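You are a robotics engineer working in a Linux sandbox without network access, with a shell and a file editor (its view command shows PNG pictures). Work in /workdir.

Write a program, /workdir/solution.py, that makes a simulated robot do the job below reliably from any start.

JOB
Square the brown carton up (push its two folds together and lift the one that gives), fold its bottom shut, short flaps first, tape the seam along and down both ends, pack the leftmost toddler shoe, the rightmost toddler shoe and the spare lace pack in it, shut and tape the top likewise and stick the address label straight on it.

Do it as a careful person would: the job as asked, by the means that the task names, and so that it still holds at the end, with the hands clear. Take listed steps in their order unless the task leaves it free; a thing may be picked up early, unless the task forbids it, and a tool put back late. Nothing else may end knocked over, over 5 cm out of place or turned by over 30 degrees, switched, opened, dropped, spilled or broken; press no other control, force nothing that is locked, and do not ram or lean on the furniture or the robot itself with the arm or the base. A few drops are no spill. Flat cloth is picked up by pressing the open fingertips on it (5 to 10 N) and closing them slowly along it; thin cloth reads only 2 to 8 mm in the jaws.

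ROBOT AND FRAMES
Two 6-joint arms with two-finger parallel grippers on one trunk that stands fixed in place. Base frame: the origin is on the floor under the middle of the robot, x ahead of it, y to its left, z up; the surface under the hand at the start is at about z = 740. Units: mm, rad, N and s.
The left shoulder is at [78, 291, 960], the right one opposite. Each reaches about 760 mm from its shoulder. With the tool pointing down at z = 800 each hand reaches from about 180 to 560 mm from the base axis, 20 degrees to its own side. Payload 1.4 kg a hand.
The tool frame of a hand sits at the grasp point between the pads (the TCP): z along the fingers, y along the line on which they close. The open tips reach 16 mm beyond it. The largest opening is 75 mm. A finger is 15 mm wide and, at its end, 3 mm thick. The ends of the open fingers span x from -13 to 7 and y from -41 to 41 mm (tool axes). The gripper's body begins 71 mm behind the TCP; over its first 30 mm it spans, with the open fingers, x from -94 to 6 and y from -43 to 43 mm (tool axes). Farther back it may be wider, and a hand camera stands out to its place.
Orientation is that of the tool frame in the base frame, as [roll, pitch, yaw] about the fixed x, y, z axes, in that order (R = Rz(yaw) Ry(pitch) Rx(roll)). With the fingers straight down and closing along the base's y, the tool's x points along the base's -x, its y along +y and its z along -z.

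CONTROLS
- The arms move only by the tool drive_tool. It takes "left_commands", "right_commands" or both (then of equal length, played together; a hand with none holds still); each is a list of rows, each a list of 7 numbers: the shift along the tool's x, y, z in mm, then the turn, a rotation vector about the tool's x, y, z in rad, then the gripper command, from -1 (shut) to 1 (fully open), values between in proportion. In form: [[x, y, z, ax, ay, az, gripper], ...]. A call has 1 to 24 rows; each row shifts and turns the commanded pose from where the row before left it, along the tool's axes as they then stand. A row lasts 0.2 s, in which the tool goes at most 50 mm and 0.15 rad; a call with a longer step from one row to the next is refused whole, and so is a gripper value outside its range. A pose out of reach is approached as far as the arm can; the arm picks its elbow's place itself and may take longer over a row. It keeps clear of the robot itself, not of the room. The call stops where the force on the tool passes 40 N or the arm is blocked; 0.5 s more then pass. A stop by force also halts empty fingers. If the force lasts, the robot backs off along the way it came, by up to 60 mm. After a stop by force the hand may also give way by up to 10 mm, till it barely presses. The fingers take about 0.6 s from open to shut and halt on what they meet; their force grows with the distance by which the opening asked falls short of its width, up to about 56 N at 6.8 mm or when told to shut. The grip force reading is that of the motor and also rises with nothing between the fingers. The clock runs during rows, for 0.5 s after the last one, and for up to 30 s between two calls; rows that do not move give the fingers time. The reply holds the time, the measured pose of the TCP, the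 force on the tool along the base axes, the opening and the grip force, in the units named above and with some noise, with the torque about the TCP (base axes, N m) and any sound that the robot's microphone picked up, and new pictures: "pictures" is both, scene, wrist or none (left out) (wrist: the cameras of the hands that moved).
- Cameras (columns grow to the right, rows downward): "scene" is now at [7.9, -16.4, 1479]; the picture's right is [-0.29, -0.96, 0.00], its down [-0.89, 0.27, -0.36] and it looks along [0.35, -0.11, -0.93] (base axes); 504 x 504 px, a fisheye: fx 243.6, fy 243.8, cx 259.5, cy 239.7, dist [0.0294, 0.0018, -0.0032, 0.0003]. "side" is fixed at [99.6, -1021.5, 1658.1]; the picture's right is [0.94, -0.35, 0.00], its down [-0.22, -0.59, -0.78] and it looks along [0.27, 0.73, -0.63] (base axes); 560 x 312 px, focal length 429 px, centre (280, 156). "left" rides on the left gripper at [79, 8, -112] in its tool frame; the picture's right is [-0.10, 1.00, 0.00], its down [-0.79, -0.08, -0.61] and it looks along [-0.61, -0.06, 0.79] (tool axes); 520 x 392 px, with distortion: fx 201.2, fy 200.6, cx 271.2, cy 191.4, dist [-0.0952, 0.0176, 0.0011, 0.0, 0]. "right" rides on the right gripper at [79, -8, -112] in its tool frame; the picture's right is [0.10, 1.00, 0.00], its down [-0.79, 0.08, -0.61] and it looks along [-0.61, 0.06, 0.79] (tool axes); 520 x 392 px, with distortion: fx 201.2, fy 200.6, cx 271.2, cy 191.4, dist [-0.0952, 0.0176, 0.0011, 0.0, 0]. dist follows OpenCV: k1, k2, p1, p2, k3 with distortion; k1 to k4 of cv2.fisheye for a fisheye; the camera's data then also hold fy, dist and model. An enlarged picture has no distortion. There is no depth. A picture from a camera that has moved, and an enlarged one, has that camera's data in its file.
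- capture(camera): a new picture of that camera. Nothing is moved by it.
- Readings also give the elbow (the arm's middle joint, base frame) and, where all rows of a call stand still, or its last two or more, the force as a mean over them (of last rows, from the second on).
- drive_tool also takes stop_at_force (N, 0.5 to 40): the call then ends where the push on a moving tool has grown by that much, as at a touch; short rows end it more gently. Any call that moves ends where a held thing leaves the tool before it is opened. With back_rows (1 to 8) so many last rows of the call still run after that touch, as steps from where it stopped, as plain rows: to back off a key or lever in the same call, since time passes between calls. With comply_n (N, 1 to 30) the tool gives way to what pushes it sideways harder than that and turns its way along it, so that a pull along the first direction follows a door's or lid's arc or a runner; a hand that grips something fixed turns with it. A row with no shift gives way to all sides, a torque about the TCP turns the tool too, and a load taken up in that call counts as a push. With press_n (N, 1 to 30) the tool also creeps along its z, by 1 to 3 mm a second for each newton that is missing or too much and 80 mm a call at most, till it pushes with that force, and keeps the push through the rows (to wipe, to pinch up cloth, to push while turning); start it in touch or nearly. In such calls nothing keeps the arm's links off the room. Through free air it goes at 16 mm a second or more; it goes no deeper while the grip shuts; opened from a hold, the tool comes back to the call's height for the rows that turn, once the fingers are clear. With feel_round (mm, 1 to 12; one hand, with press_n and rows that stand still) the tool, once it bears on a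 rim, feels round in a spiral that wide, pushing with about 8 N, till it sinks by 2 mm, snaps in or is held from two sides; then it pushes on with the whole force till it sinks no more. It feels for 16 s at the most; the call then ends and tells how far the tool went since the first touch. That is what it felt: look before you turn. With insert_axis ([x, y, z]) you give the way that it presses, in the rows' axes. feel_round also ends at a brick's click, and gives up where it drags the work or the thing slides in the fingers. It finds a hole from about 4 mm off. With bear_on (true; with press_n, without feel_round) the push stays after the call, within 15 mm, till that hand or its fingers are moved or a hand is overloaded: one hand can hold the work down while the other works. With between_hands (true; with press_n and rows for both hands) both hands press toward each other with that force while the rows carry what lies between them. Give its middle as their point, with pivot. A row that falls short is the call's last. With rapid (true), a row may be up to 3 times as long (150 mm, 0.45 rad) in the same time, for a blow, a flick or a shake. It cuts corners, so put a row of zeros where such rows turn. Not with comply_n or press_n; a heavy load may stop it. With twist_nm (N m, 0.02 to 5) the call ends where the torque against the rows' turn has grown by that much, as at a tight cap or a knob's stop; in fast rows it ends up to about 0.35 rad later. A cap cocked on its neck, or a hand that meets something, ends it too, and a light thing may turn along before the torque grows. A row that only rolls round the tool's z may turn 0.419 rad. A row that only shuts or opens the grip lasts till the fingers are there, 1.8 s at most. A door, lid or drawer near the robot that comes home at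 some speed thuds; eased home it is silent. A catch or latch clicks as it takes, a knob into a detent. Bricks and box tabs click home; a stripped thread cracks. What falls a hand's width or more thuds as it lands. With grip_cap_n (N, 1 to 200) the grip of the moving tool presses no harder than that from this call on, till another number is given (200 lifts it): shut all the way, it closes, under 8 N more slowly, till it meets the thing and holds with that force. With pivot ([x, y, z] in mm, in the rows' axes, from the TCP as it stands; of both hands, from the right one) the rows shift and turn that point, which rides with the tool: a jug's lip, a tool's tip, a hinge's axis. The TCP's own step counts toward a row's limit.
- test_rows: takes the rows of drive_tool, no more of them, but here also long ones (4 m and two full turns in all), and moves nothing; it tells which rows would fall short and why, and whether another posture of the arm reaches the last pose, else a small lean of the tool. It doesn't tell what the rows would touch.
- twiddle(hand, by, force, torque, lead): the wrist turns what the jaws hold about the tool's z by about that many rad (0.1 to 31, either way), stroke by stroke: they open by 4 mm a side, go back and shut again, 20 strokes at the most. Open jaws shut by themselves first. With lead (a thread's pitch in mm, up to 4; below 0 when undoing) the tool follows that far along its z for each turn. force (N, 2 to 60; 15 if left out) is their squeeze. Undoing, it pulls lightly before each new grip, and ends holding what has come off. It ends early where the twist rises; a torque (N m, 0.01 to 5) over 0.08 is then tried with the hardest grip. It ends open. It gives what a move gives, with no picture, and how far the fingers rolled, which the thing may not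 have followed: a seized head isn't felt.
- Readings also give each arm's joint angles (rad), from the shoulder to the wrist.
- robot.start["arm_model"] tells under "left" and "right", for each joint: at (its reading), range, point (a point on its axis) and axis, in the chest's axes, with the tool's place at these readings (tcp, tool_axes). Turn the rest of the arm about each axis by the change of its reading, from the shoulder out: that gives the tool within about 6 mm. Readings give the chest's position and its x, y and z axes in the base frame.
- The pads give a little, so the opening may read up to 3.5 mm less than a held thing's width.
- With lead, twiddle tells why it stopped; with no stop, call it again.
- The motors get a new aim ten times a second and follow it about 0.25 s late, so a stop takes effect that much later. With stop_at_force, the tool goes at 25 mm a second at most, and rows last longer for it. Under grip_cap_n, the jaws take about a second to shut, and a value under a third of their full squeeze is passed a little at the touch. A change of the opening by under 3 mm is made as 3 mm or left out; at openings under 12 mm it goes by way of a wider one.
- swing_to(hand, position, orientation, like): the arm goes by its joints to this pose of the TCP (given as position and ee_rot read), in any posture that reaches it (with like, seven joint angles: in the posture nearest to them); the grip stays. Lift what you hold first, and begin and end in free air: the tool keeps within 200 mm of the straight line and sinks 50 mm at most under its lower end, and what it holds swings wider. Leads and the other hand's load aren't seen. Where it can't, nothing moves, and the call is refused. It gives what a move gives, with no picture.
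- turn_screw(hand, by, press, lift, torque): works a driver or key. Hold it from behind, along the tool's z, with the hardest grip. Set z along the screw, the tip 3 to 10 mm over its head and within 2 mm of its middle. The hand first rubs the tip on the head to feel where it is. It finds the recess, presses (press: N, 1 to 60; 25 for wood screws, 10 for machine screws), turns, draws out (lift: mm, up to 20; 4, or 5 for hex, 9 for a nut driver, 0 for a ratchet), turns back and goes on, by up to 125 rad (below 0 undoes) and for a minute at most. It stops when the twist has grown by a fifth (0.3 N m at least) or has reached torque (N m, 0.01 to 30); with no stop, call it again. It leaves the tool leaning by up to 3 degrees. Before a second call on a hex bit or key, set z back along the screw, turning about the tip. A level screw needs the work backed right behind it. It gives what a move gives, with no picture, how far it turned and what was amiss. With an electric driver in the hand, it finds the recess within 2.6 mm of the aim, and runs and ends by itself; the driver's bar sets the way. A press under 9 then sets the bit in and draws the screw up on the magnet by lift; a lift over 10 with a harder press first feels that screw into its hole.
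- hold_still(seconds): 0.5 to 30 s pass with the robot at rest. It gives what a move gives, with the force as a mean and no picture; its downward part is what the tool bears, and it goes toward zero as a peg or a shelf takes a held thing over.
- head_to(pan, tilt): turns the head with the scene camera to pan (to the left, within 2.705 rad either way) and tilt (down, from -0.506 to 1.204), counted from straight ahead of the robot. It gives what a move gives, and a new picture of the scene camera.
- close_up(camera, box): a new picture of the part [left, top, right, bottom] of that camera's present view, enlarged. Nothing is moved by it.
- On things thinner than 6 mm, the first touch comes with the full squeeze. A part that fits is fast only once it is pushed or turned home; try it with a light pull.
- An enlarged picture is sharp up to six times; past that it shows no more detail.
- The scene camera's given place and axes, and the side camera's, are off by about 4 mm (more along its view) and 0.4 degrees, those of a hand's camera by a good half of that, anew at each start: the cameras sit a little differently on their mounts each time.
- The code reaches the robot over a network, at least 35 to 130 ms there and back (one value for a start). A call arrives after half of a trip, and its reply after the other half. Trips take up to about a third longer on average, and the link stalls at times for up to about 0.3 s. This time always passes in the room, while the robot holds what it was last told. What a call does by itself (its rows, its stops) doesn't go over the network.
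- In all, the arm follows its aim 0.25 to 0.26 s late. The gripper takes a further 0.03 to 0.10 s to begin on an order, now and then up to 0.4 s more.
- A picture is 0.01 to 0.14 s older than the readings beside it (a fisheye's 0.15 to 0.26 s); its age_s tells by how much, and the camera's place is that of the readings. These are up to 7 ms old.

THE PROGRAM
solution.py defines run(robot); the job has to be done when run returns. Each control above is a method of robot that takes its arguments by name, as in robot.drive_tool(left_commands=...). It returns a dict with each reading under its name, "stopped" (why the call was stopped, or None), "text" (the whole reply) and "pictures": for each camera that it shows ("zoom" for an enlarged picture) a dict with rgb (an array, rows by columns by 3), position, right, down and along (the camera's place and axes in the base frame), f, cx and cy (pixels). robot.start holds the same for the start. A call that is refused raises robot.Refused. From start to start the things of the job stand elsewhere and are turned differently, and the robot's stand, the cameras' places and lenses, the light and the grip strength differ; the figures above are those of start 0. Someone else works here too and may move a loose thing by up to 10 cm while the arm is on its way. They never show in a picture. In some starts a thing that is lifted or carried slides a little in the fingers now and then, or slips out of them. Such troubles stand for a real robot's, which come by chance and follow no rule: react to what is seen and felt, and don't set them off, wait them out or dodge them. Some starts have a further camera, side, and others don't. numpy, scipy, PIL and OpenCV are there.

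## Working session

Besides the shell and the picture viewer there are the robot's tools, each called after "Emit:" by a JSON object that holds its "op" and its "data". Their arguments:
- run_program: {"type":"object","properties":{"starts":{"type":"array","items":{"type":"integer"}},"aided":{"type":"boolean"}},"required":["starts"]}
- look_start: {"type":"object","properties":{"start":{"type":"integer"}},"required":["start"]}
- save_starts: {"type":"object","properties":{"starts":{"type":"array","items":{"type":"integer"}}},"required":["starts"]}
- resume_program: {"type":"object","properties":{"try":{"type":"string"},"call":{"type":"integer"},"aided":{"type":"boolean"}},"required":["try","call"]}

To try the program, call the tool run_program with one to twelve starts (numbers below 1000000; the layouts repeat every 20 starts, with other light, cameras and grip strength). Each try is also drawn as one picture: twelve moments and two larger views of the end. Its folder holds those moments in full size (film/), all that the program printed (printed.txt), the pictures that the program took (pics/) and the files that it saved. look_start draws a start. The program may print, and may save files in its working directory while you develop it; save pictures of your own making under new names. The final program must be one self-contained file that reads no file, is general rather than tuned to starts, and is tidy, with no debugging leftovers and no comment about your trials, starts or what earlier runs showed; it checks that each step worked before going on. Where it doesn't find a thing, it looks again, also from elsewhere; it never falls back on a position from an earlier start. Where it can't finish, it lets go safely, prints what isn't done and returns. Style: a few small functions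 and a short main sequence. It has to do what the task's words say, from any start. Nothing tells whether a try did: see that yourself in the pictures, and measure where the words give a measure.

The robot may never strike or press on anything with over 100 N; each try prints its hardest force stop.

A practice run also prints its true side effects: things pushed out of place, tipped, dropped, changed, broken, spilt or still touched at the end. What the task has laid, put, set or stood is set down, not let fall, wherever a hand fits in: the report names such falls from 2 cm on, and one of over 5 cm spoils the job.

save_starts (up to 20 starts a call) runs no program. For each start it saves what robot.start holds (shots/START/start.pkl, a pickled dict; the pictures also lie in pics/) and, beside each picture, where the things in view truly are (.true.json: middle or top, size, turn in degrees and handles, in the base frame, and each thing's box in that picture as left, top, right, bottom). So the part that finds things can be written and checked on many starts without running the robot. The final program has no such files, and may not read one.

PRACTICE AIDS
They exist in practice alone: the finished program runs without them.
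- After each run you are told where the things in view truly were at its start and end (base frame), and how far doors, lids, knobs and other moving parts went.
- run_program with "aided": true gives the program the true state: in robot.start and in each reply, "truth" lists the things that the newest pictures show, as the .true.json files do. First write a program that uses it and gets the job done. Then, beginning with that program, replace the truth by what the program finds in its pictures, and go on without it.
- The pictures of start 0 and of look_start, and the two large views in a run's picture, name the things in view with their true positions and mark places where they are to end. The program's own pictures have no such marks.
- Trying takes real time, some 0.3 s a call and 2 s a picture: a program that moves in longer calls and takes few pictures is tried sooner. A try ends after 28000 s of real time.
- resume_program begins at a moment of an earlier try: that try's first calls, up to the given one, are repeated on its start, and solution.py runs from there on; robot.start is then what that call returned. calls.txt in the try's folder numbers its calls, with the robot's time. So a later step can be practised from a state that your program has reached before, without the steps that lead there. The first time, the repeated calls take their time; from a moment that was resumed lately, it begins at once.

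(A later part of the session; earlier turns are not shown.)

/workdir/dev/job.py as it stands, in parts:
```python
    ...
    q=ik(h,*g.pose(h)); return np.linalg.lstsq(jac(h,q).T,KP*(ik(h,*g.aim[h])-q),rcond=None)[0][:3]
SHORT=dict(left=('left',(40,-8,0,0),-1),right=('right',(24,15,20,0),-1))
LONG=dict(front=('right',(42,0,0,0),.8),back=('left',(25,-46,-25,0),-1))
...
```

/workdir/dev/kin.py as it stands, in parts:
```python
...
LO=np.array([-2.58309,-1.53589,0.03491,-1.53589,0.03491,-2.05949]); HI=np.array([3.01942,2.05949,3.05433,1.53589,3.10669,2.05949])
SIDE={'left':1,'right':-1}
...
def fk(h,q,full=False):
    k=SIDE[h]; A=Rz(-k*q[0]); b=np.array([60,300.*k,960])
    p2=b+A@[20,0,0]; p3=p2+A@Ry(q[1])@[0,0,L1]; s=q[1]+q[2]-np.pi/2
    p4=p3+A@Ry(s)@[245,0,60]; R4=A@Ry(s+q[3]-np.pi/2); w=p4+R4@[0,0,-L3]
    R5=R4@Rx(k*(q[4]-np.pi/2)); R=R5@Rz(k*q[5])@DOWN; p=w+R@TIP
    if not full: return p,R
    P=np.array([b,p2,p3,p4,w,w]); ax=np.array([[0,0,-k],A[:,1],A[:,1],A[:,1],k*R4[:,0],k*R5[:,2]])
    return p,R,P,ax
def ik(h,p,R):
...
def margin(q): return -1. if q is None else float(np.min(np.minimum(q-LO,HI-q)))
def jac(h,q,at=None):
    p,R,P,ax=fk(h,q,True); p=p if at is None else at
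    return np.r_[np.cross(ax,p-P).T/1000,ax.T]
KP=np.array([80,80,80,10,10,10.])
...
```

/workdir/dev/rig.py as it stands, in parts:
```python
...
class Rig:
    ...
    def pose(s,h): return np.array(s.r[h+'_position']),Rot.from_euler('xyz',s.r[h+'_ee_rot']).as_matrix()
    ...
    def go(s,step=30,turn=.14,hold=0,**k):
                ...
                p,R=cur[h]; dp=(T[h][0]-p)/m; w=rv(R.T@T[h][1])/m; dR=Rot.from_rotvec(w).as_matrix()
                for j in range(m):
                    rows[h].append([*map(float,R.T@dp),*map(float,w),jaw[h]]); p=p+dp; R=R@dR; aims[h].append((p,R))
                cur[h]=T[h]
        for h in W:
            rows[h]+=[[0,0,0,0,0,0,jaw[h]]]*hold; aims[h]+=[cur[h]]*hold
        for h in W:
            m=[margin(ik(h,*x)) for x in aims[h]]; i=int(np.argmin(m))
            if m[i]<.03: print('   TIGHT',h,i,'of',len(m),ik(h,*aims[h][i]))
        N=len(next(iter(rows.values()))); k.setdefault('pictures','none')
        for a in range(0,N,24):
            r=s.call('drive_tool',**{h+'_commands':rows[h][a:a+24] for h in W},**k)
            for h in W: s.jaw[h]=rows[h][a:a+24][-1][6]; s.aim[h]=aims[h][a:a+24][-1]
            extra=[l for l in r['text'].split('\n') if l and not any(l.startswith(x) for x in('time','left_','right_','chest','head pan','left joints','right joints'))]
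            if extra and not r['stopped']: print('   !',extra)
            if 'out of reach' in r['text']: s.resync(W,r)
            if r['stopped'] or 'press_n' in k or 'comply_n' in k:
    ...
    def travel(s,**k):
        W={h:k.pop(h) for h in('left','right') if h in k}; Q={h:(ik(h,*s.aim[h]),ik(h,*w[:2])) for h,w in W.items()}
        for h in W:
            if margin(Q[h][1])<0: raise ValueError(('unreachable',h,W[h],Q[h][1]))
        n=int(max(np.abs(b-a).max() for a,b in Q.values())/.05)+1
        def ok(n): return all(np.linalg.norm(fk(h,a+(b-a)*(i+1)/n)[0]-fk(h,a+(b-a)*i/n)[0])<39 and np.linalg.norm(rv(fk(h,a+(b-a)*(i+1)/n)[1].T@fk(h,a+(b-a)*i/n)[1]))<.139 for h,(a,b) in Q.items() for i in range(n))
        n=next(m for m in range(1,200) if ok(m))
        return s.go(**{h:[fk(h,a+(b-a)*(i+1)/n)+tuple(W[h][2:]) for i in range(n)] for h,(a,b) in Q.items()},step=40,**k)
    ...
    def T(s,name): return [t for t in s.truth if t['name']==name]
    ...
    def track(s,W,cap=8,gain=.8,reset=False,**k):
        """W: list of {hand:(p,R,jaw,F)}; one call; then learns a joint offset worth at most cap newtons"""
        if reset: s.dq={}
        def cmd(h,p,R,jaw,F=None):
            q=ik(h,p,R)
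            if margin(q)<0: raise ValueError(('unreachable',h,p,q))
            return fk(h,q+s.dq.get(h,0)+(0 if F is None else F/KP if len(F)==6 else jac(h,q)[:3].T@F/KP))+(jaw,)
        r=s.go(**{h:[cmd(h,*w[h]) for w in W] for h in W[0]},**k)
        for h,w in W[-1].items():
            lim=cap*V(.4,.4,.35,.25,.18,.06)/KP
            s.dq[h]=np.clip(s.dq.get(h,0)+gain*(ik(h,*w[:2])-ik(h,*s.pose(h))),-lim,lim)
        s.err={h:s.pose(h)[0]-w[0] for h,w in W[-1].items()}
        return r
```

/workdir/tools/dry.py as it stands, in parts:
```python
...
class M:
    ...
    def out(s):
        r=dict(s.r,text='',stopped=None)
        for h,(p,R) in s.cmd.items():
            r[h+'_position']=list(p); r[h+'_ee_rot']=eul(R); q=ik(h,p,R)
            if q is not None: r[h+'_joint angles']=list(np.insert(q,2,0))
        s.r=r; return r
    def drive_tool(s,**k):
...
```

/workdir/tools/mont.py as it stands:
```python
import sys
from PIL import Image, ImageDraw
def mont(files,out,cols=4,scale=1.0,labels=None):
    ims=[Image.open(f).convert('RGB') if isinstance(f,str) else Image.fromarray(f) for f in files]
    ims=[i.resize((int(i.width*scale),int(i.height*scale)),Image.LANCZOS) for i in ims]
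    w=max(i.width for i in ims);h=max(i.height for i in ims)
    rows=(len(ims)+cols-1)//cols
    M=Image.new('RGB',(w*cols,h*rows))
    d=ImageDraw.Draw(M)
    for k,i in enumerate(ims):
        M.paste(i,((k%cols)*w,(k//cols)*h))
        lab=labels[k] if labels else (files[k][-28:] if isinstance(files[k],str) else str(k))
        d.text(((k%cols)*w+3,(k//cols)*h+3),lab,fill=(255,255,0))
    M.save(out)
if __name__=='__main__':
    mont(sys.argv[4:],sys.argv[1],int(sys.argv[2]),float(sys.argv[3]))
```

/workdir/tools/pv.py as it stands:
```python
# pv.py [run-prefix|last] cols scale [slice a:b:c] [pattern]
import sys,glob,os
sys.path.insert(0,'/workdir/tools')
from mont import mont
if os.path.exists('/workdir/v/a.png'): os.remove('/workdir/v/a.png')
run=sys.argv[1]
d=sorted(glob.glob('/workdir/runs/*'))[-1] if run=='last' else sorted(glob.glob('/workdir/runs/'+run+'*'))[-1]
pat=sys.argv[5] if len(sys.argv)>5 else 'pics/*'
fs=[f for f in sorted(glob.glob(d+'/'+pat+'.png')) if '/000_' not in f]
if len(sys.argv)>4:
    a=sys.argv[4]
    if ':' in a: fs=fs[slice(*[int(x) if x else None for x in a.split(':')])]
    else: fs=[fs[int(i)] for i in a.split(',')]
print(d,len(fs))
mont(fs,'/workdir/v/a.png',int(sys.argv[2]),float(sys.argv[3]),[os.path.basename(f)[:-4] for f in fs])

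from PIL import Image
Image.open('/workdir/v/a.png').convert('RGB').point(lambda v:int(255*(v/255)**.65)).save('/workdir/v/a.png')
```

```bash
cd /workdir && cut -c1-130 runs/041_start3/printed.txt | head -42; python tools/pv.py last 3 0.8 0:6 'pics/*zoom'
```

```text
    box [ 368.5 -150.5  876. ] a [ 0.51 -0.86  0.  ] w [0.86 0.51 0.  ] bbf=-0 btf=-0 bw=88 fbf=0 ftf=0 lbf=-0 lw=92 rbf=0 rtf=-0 
    box [ 356.5 -160.5  877. ] a [ 0.58 -0.82  0.  ] w [ 0.82  0.58 -0.01] bbf=-0 btf=-0 bw=88 fbf=0 ftf=1 lbf=-0 lw=92 rbf=1 rtf=
    box [ 357.  -163.5  877. ] a [ 0.59 -0.81  0.  ] w [ 0.81  0.59 -0.01] bbf=-0 btf=0 bw=94 fbf=-1 lbf=45 ltf=1 lw=86 rbf=0 rtf=
    box [ 357. -163.  877.] a [ 0.59 -0.81  0.  ] w [ 0.81  0.59 -0.01] bbf=-0 btf=0 bw=94 fbf=-1 lbf=20 ltf=1 lw=86 rbf=0 rtf=-0 
    box [ 355.  -164.5  876. ] a [ 0.59 -0.81  0.  ] w [0.81 0.59 0.  ] bbf=-0 bw=94 fbf=-1 ftf=1 lbf=20 ltf=1 lw=86 rbf=0 rtf=-0 
Traceback (most recent call last):
  File "solution.py", line 9, in run
    both(g,c,a,SHORT,(0,15,35,60,85,110,130,145,158,166),lambda A:2+A/40); c,a,f=standing(g)
    ~~~~^^^^^^^^^^^^^^^^^^^^^^^^^^^^^^^^^^^^^^^^^^^^^^^^^^^^^^^^^^^^^^^^^
  File "/workdir/dev/job.py", line 167, in both
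    g.travel(**{h:w[:3] for h,w in at(start,0,35).items()}); g.track([at(start,0)],reset=True); last=start
    ~~~~~~~~^^^^^^^^^^^^^^^^^^^^^^^^^^^^^^^^^^^^^^^^^^^^^^^
  File "/workdir/dev/rig.py", line 87, in travel
    if margin(Q[h][1])<0: raise ValueError(('unreachable',h,W[h],Q[h][1]))
                          ^^^^^^^^^^^^^^^^^^^^^^^^^^^^^^^^^^^^^^^^^^^^^^^^
ValueError: ('unreachable', 'right', (array([ 441.45, -292.82, 1029.64]), array([[ 0.4 , -0.91,  0.12],
       [-0.79, -0.27,  0.55],
       [-0.46, -0.31, -0.83]]), -1), array([-0.14,  0.29,  1.33,  1.47,  0.98, -2.07]))
/workdir/runs/041_start3 0Traceback (most recent call last):
  File "/workdir/tools/pv.py", line 15, in <module>
    mont(fs,'/workdir/v/a.png',int(sys.argv[2]),float(sys.argv[3]),[os.path.basename(f)[:-4] for f in fs])
    ~~~~^^^^^^^^^^^^^^^^^^^^^^^^^^^^^^^^^^^^^^^^^^^^^^^^^^^^^^^^^^^^^^^^^^^^^^^^^^^^^^^^^^^^^^^^^^^^^^^^^^
  File "/workdir/tools/mont.py", line 6, in mont
    w=max(i.width for i in ims);h=max(i.height for i in ims)
ValueError: max() iterable argument is empty
```

```bash
cd /workdir && cat >> dev/kin.py <<'E'
from scipy.optimize import least_squares
def near(h,p,R,at=np.array([0,0,13.]),slack=.07):
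    "joint angles for the pose; where it is out of range the tool leans as little as needed about its point at"
    q=ik(h,p,R)
    if margin(q)>=slack: return q
    b=np.array([60,300.*SIDE[h],960]); t=1
    while q is None and t>.3: t-=.05; w=p-R@TIP; q=ik(h,p+(b-w)*(1-t),R)
    lo,hi=LO+slack,HI-slack; lo=np.maximum(lo,[-9,-9,.45,-9,-9,-9])
    def f(q): P,Q=fk(h,q); return np.r_[P+Q@at-p-R@at,15*Rot.from_matrix(R.T@Q).as_rotvec()]
    r=least_squares(f,np.clip(q,lo+1e-3,hi-1e-3),bounds=(lo,hi),xtol=1e-5)
    e=np.degrees(np.linalg.norm(r.fun[3:])/15)
    if e>5 or np.linalg.norm(r.fun[:3])>2: print('   LEAN',h,round(e),r.fun[:3].round())
    return r.x
E
python - <<'E'
s=open('/workdir/dev/rig.py').read()
s=s.replace("Q={h:(ik(h,*s.aim[h]),ik(h,*w[:2])) for h,w in W.items()}","Q={h:(near(h,*s.aim[h],slack=0),near(h,*w[:2])) for h,w in W.items()}")
s=s.replace("            q=ik(h,p,R)\n            if margin(q)<0: raise ValueError(('unreachable',h,p,q))\n            return fk(h,q+s.dq.get(h,0)+(0 if F is None else F/KP if len(F)==6 else jac(h,q)[:3].T@F/KP))+(jaw,)","            q=near(h,p,R)\n            return fk(h,np.clip(q+s.dq.get(h,0)+(0 if F is None else F/KP if len(F)==6 else jac(h,q)[:3].T@F/KP),np.maximum(LO+.01,[-9,-9,.3,-9,-9,-9]),HI-.01))+(jaw,)")
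s=s.replace("gain*(ik(h,*w[:2])-ik(h,*s.pose(h)))","gain*(near(h,*w[:2])-s.q(h))").replace("if m[i]<.03:","if m[i]<0:")
open('/workdir/dev/rig.py','w').write(s)
s=open('/workdir/dev/job.py').read()
s=s.replace("right=('right',(24,15,20,0),-1))","right=('right',(24,15,30,0),-1))")
open('/workdir/dev/job.py','w').write(s)
E
python tools/dry.py 27 81.1 2>&1 | grep -v 'box\|^   [0-9]\|->\|NEAR' | tail -12
```

```text
gun not seen
{'left': array([  3.17,  23.29, -60.5 ])}
```

Emit:
{"op": "resume_program", "data": {"try": "027_start3", "call": 56, "aided": true}}

```text
start 3: the program ran to its end; ended at 199 s after 108 calls; force stops 0; side effects: shoe carton is still touched; shoe carton back bottom is still touched; parcel gun is still touched; picture: runs/042_start3/film.png
truly, at the start (base frame, mm): brown carton middle [405.0, -44.0, 742.0], turned -102.0 degrees; toddler shoe middle [570.0, 231.0, 771.0], turned -128.0 degrees; brown carton inside top [362.0, -34.0, 828.0], turned -102.0 degrees; toddler shoe middle [501.0, 129.0, 771.0], turned -113.0 degrees; spare lace pack middle [434.0, 261.0, 754.0], turned -31.0 degrees; address label middle [673.0, 30.0, 815.0], turned -102.0 degrees; brown carton front bottom flap middle [313.0, -24.0, 742.0], turned to 0.0 degrees (shut 90.0, open 0.0); brown carton left bottom flap middle [325.0, 10.0, 749.0], turned to 0.0 degrees (shut 90.0, open 0.0); brown carton back bottom flap middle [278.0, -190.0, 752.0], turned to 0.0 degrees (shut 90.0, open 0.0); brown carton right bottom flap middle [274.0, -225.0, 745.0], turned to -0.0 degrees (shut 90.0, open 0.0); brown carton left wall middle [413.0, -9.0, 749.0], turned to 2.0 degrees (shut 90.0, open 0.0); brown carton back wall middle [370.0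, -210.0, 752.0], turned to 178.0 degrees (shut 90.0, open 0.0); brown carton right wall middle [362.0, -244.0, 745.0], turned to 2.0 degrees (shut 90.0, open 0.0); brown carton left top flap middle [500.0, -28.0, 749.0], turned to 0.0 degrees (shut 90.0, open 0.0); brown carton front top flap middle [497.0, -63.0, 742.0], turned to 0.0 degrees (shut 90.0, open 0.0); brown carton back top flap middle [461.0, -229.0, 752.0], turned to 0.0 degrees (shut 90.0, open 0.0)
truly, at the end (base frame, mm): brown carton middle [238.0, -227.0, 876.0], turned -50.0 degrees; toddler shoe middle [570.0, 231.0, 771.0], turned -128.0 degrees; toddler shoe middle [502.0, 130.0, 771.0], turned -114.0 degrees; spare lace pack middle [434.0, 261.0, 754.0], turned -31.0 degrees; address label middle [673.0, 30.0, 815.0], turned -102.0 degrees; brown carton left bottom flap middle [255.0, -114.0, 922.0], turned to 92.0 degrees (shut 90.0, open 0.0); brown carton back bottom flap middle [360.0, -132.0, 965.0], turned to 27.1 degrees (shut 90.0, open 0.0); red tape gun middle [384.0, -283.0, 1059.0], turned -136.0 degrees; brown carton left wall middle [228.0, -80.0, 876.0], turned to 88.0 degrees (shut 90.0, open 0.0); brown carton back wall middle [375.0, -119.0, 876.0], turned to 92.0 degrees (shut 90.0, open 0.0); brown carton front bottom flap middle [265.0, -204.0, 953.0], turned to 53.2 degrees (shut 90.0, open 0.0); brown carton right bottom flap middle [363.0, -238.0, 899.0], turned to 124.7 degrees (shut 90.0, open 0.0); brown carton left top flap middle [228.0, -81.0, 786.0], turned to 1.2 degrees (shut 90.0, open 0.0); brown carton back top flap middle [372.0, -121.0, 783.0], turned to 4.5 degrees (shut 90.0, open 0.0); brown carton right wall middle [385.0, -266.0, 876.0], turned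 to 88.0 degrees (shut 90.0, open 0.0); brown carton front top flap middle [238.0, -227.0, 783.0], turned to -1.0 degrees (shut 90.0, open 0.0)
truly, parts that move: brown carton front bottom flap turns from 90 (shut) to 0 (open) degrees: 0 at the start, -4.7 to 90.4 on the way, 53.2 at the end; brown carton left bottom flap turns from 90 (shut) to 0 (open) degrees: 0 at the start, 0 to 169.9 on the way, 92 at the end; brown carton back bottom flap turns from 90 (shut) to 0 (open) degrees: 0 at the start, -0.6 to 46.1 on the way, 27.1 at the end; brown carton right bottom flap turns from 90 (shut) to 0 (open) degrees: -0 at the start, -0 to 172 on the way, 124.7 at the end; brown carton left wall turns from 90 (shut) to 0 (open) degrees: 2 at the start, 2 to 92.4 on the way, 88 at the end; brown carton back wall turns from 90 (shut) to 0 (open) degrees: 178 at the start, 87.6 to 178 on the way, 92 at the end; brown carton right wall turns from 90 (shut) to 0 (open) degrees: 2 at the start, 2 to 92.4 on the way, 88 at the end; brown carton left top flap turns from 90 (shut) to 0 (open) degrees: 0 at the start, 0 to 1.2 on the way, 1.2 at the end
0 14.5
   85 [85.3, 70.9, -1.5, -0.5] [ 2. -1. -3.] [ 5. -2.  7.] 8.1 11.1
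   110 [100.4, 122.7, -1.5, -0.5] [ 2. -4.  1.] [-16.   8.  -6.] 5.7 5.6
   130 [121.2, 148.2, -1.5, -0.5] [-1. -0. -7.] [-6.  5. -0.] 8.4 5.6
   145 [146.4, 154.9, -1.5, None] [-5.  6. -4.] [-2.  3.  7.] 9.0 9.5
   158 [154.9, 168.0, -1.5, None] [-1.  1.  9.] [3. 1. 5.] 18.0 10.5
   166 [169.9, 172.0, -1.5, None] [-2.  3. -9.] [ 8. -1. -4.] 10.4 5.7
    box [ 362.5 -162.5  885.5] a [ 0.6  -0.79 -0.08] w [ 0.8   0.61 -0.  ] btf=1 bw=94 fbf=-2 ftf=-1 lbf=170 ltf=1 lw=86 rbf=172 rtf=-0 rw=86
    box [ 356.  -157.5  876. ] a [ 0.56 -0.83  0.  ] w [0.83 0.56 0.  ] bbf=-0 bw=92 fbf=-1 ftf=-0 lbf=102 ltf=1 lw=88 rbf=102 rtf=-0 rw=88
    box [ 356.  -157.5  876. ] a [ 0.56 -0.83  0.  ] w [0.83 0.56 0.  ] bbf=-0 bw=92 fbf=-1 ftf=-0 lbf=102 ltf=1 lw=88 rbf=102 rtf=-0 rw=88
   0 [98.5, 99.2, -0.8, 1.2] [-5. -2. -8.] [ 9.  2. -2.] 7.3 3.9
   15 [92.2, 97.5, 19.4, 24.8] [1. 4. 2.] [-9. -5. -9.] 7.7 8.3
   25 [92.2, 97.5, 26.5, 28.7] [-2.  0. -1.] [-5.  0. -8.] 8.3 11.4
   40 [92.2, 97.5, 39.6, 32.4] [-3. -1. -2.] [ 4.  7. -2.] 9.3 6.6
   60 [92.2, 97.5, 56.8, 43.2] [-7. -3.  1.] [12. 11.  5.] 13.3 12.8
   80 [92.2, 97.5, 81.0, 43.6] [-9. -6. -2.] [31. 21.  8.] 18.0 14.1
   90 [92.2, 97.5, 90.4, 46.1] [-4. -6. -1.] [38. 23. 10.] 20.8 19.5
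    box [ 350. -162.  876.] a [ 0.53 -0.85  0.  ] w [0.85 0.53 0.  ] bbf=46 btf=-1 bw=90 fbf=90 ftf=2 lbf=92 ltf=1 lw=90 rbf=98 rtf=-0 rw=90
    box [ 339.5 -166.5  876. ] a [ 0.58 -0.82  0.  ] w [0.82 0.58 0.  ] bbf=24 btf=-1 bw=92 fbf=48 ftf=2 lbf=92 ltf=1 lw=88 rbf=97 rw=88
    box [ 339.5 -166.5  876. ] a [ 0.58 -0.82  0.  ] w [0.82 0.58 0.  ] bbf=24 btf=-1 bw=92 fbf=48 ftf=2 lbf=92 ltf=1 lw=88 rbf=97 rw=88
    box [ 305.  -178.5  876. ] a [ 0.65 -0.76  0.  ] w [0.76 0.65 0.  ] bbf=25 btf=1 bw=90 fbf=48 ftf=1 lbf=92 ltf=1 lw=90 rbf=97 rw=90
gun not seen
    gun [459.0, -368.0, 1037.0] 163.0 86 [307.0, 125.0, 58.0] in tool c [ 59.44 -13.12  19.06] h [-25.31  -0.18 -23.33] []
160 0 92 -> 167 4 6 F -0.3 0.5 -1.9
148 0 92 -> 143 1 1 F -1.2 0.4 -2.0
143 0 92 -> 141 0 -1 F -2.9 0.0 -1.5
141 0 92 -> 136 0 -1 F -5.3 -0.3 -1.0
136 14 92 -> 135 -3 7 F -5.5 -1.3 1.8
136 28 92 -> 135 -2 27 F -5.5 -1.2 2.0
136 40 92 -> 135 0 43 F -5.5 -0.5 0.5
136 48 92 -> 135 0 52 F -5.5 0.4 -1.4
136 54 92 -> 74 -4 64 F -2.6 2.6 -6.9
115 64 92 -> 123 19 75 F -0.1 0.6 -2.4
115 71 92 -> 116 -6 60 F -0.2 -0.6 -2.8
96 60 90 -> 89 -16 48 F -0.1 0.2 -4.7
76 48 89 -> 90 -9 42 F -1.1 1.2 -6.2
```

```bash
cd /workdir && cut -c1-120 runs/042_start3/printed.txt | sed -n '6,42p'; python tools/pv.py last 3 0.8 0:6 'pics/*zoom'
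```

```text
   0 [20.3, 0.7, -0.6, -0.0] [-1.  0. -1.] [ 2. -5. -3.] 8.1 11.4
   15 [26.4, 9.5, -1.7, -0.0] [ 0. -1.  5.] [-1.  5. -1.] 10.3 12.2
   35 [41.6, 16.2, -4.7, -0.1] [-4.  1.  1.] [ 5. -7.  1.] 12.2 15.8
   60 [71.4, 26.3, -2.9, -0.5] [-5. 14. -8.] [ 11. -10.   4.] 14.0 14.5
   85 [85.3, 70.9, -1.5, -0.5] [ 2. -1. -3.] [ 5. -2.  7.] 8.1 11.1
   110 [100.4, 122.7, -1.5, -0.5] [ 2. -4.  1.] [-16.   8.  -6.] 5.7 5.6
   130 [121.2, 148.2, -1.5, -0.5] [-1. -0. -7.] [-6.  5. -0.] 8.4 5.6
   145 [146.4, 154.9, -1.5, None] [-5.  6. -4.] [-2.  3.  7.] 9.0 9.5
   158 [154.9, 168.0, -1.5, None] [-1.  1.  9.] [3. 1. 5.] 18.0 10.5
   166 [169.9, 172.0, -1.5, None] [-2.  3. -9.] [ 8. -1. -4.] 10.4 5.7
    box [ 362.5 -162.5  885.5] a [ 0.6  -0.79 -0.08] w [ 0.8   0.61 -0.  ] btf=1 bw=94 fbf=-2 ftf=-1 lbf=170 ltf=1 lw=86
    box [ 356.  -157.5  876. ] a [ 0.56 -0.83  0.  ] w [0.83 0.56 0.  ] bbf=-0 bw=92 fbf=-1 ftf=-0 lbf=102 ltf=1 lw=88 r
    box [ 356.  -157.5  876. ] a [ 0.56 -0.83  0.  ] w [0.83 0.56 0.  ] bbf=-0 bw=92 fbf=-1 ftf=-0 lbf=102 ltf=1 lw=88 r
   0 [98.5, 99.2, -0.8, 1.2] [-5. -2. -8.] [ 9.  2. -2.] 7.3 3.9
   15 [92.2, 97.5, 19.4, 24.8] [1. 4. 2.] [-9. -5. -9.] 7.7 8.3
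   25 [92.2, 97.5, 26.5, 28.7] [-2.  0. -1.] [-5.  0. -8.] 8.3 11.4
   40 [92.2, 97.5, 39.6, 32.4] [-3. -1. -2.] [ 4.  7. -2.] 9.3 6.6
   60 [92.2, 97.5, 56.8, 43.2] [-7. -3.  1.] [12. 11.  5.] 13.3 12.8
   80 [92.2, 97.5, 81.0, 43.6] [-9. -6. -2.] [31. 21.  8.] 18.0 14.1
   90 [92.2, 97.5, 90.4, 46.1] [-4. -6. -1.] [38. 23. 10.] 20.8 19.5
    box [ 350. -162.  876.] a [ 0.53 -0.85  0.  ] w [0.85 0.53 0.  ] bbf=46 btf=-1 bw=90 fbf=90 ftf=2 lbf=92 ltf=1 lw=90
    box [ 339.5 -166.5  876. ] a [ 0.58 -0.82  0.  ] w [0.82 0.58 0.  ] bbf=24 btf=-1 bw=92 fbf=48 ftf=2 lbf=92 ltf=1 lw
    box [ 339.5 -166.5  876. ] a [ 0.58 -0.82  0.  ] w [0.82 0.58 0.  ] bbf=24 btf=-1 bw=92 fbf=48 ftf=2 lbf=92 ltf=1 lw
    box [ 305.  -178.5  876. ] a [ 0.65 -0.76  0.  ] w [0.76 0.65 0.  ] bbf=25 btf=1 bw=90 fbf=48 ftf=1 lbf=92 ltf=1 lw=
gun not seen
    gun [459.0, -368.0, 1037.0] 163.0 86 [307.0, 125.0, 58.0] in tool c [ 59.44 -13.12  19.06] h [-25.31  -0.18 -23.33] 
160 0 92 -> 167 4 6 F -0.3 0.5 -1.9
148 0 92 -> 143 1 1 F -1.2 0.4 -2.0
143 0 92 -> 141 0 -1 F -2.9 0.0 -1.5
141 0 92 -> 136 0 -1 F -5.3 -0.3 -1.0
136 14 92 -> 135 -3 7 F -5.5 -1.3 1.8
136 28 92 -> 135 -2 27 F -5.5 -1.2 2.0
136 40 92 -> 135 0 43 F -5.5 -0.5 0.5
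136 48 92 -> 135 0 52 F -5.5 0.4 -1.4
136 54 92 -> 74 -4 64 F -2.6 2.6 -6.9
115 64 92 -> 123 19 75 F -0.1 0.6 -2.4
115 71 92 -> 116 -6 60 F -0.2 -0.6 -2.8
/workdir/runs/042_start3 3
```

```bash
cd /workdir; wc -l dev/*.py tools/*.py; cat solution.py
```

```text
   34 dev/cam.py
   32 dev/col.py
    9 dev/d0.py
   49 dev/gun.py
  204 dev/job.py
   47 dev/kin.py
   20 dev/plan2.py
   35 dev/plan_flaps.py
   27 dev/plan_tape.py
  122 dev/rig.py
   31 tools/dry.py
   30 tools/handerr.py
   24 tools/layouts.py
   16 tools/mont.py
   18 tools/pv.py
  698 total
import sys; sys.path.insert(0,'/workdir/dev')
from job import *
def run(robot):
    g=Rig(robot); GRASP[:]=(-50,-17.5,0)
    c=V(355,-160,876); a=head(-54); w=pinch_pose(c,a,'right',PINCH['right'][1],-6)
    g.go(right=w,step=8,turn=.05,hold=2); c1,a1,f=standing(g)
    g.go(right=pinch_pose(2*c-c1,unit(2*a-a1),'right',PINCH['right'][1],-6),step=5,turn=.03,hold=2); c,a,f=standing(g)
    pad_push(g,c,a); g.by('left',Z*40); unpinch(g,c,a,'right'); c,a,f=standing(g)
    both(g,c,a,SHORT,(0,15,35,60,85,110,130,145,158,166),lambda A:2+A/40); c,a,f=standing(g)
    both(g,c,a,LONG,(0,15,25,40,60,80,90),lambda A:6.5); c,a,f=standing(g)
    g.go(right=(g.aim['right'][0]-f*90+a*60+Z*20,None))
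    seam_down(g,c,a); c,a,f=standing(g)
    g.travel(right=(V(250,-380,1000),tool(-Z+V(.3,0,0),x=V(-1,0,0)),1)); g.pic('right'); g.pic('side'); pick_gun(g); GRASP[:]=(-58,-17.5,-10)
    g.travel(right=gun_cmd(c+a*190+Z*30,-a,92)); g.pic('side'); gun_truth(g)
    tape(g,c,a); g.zoom('scene',c+Z*45,60); g.zoom('side',c+Z*45,70)
```

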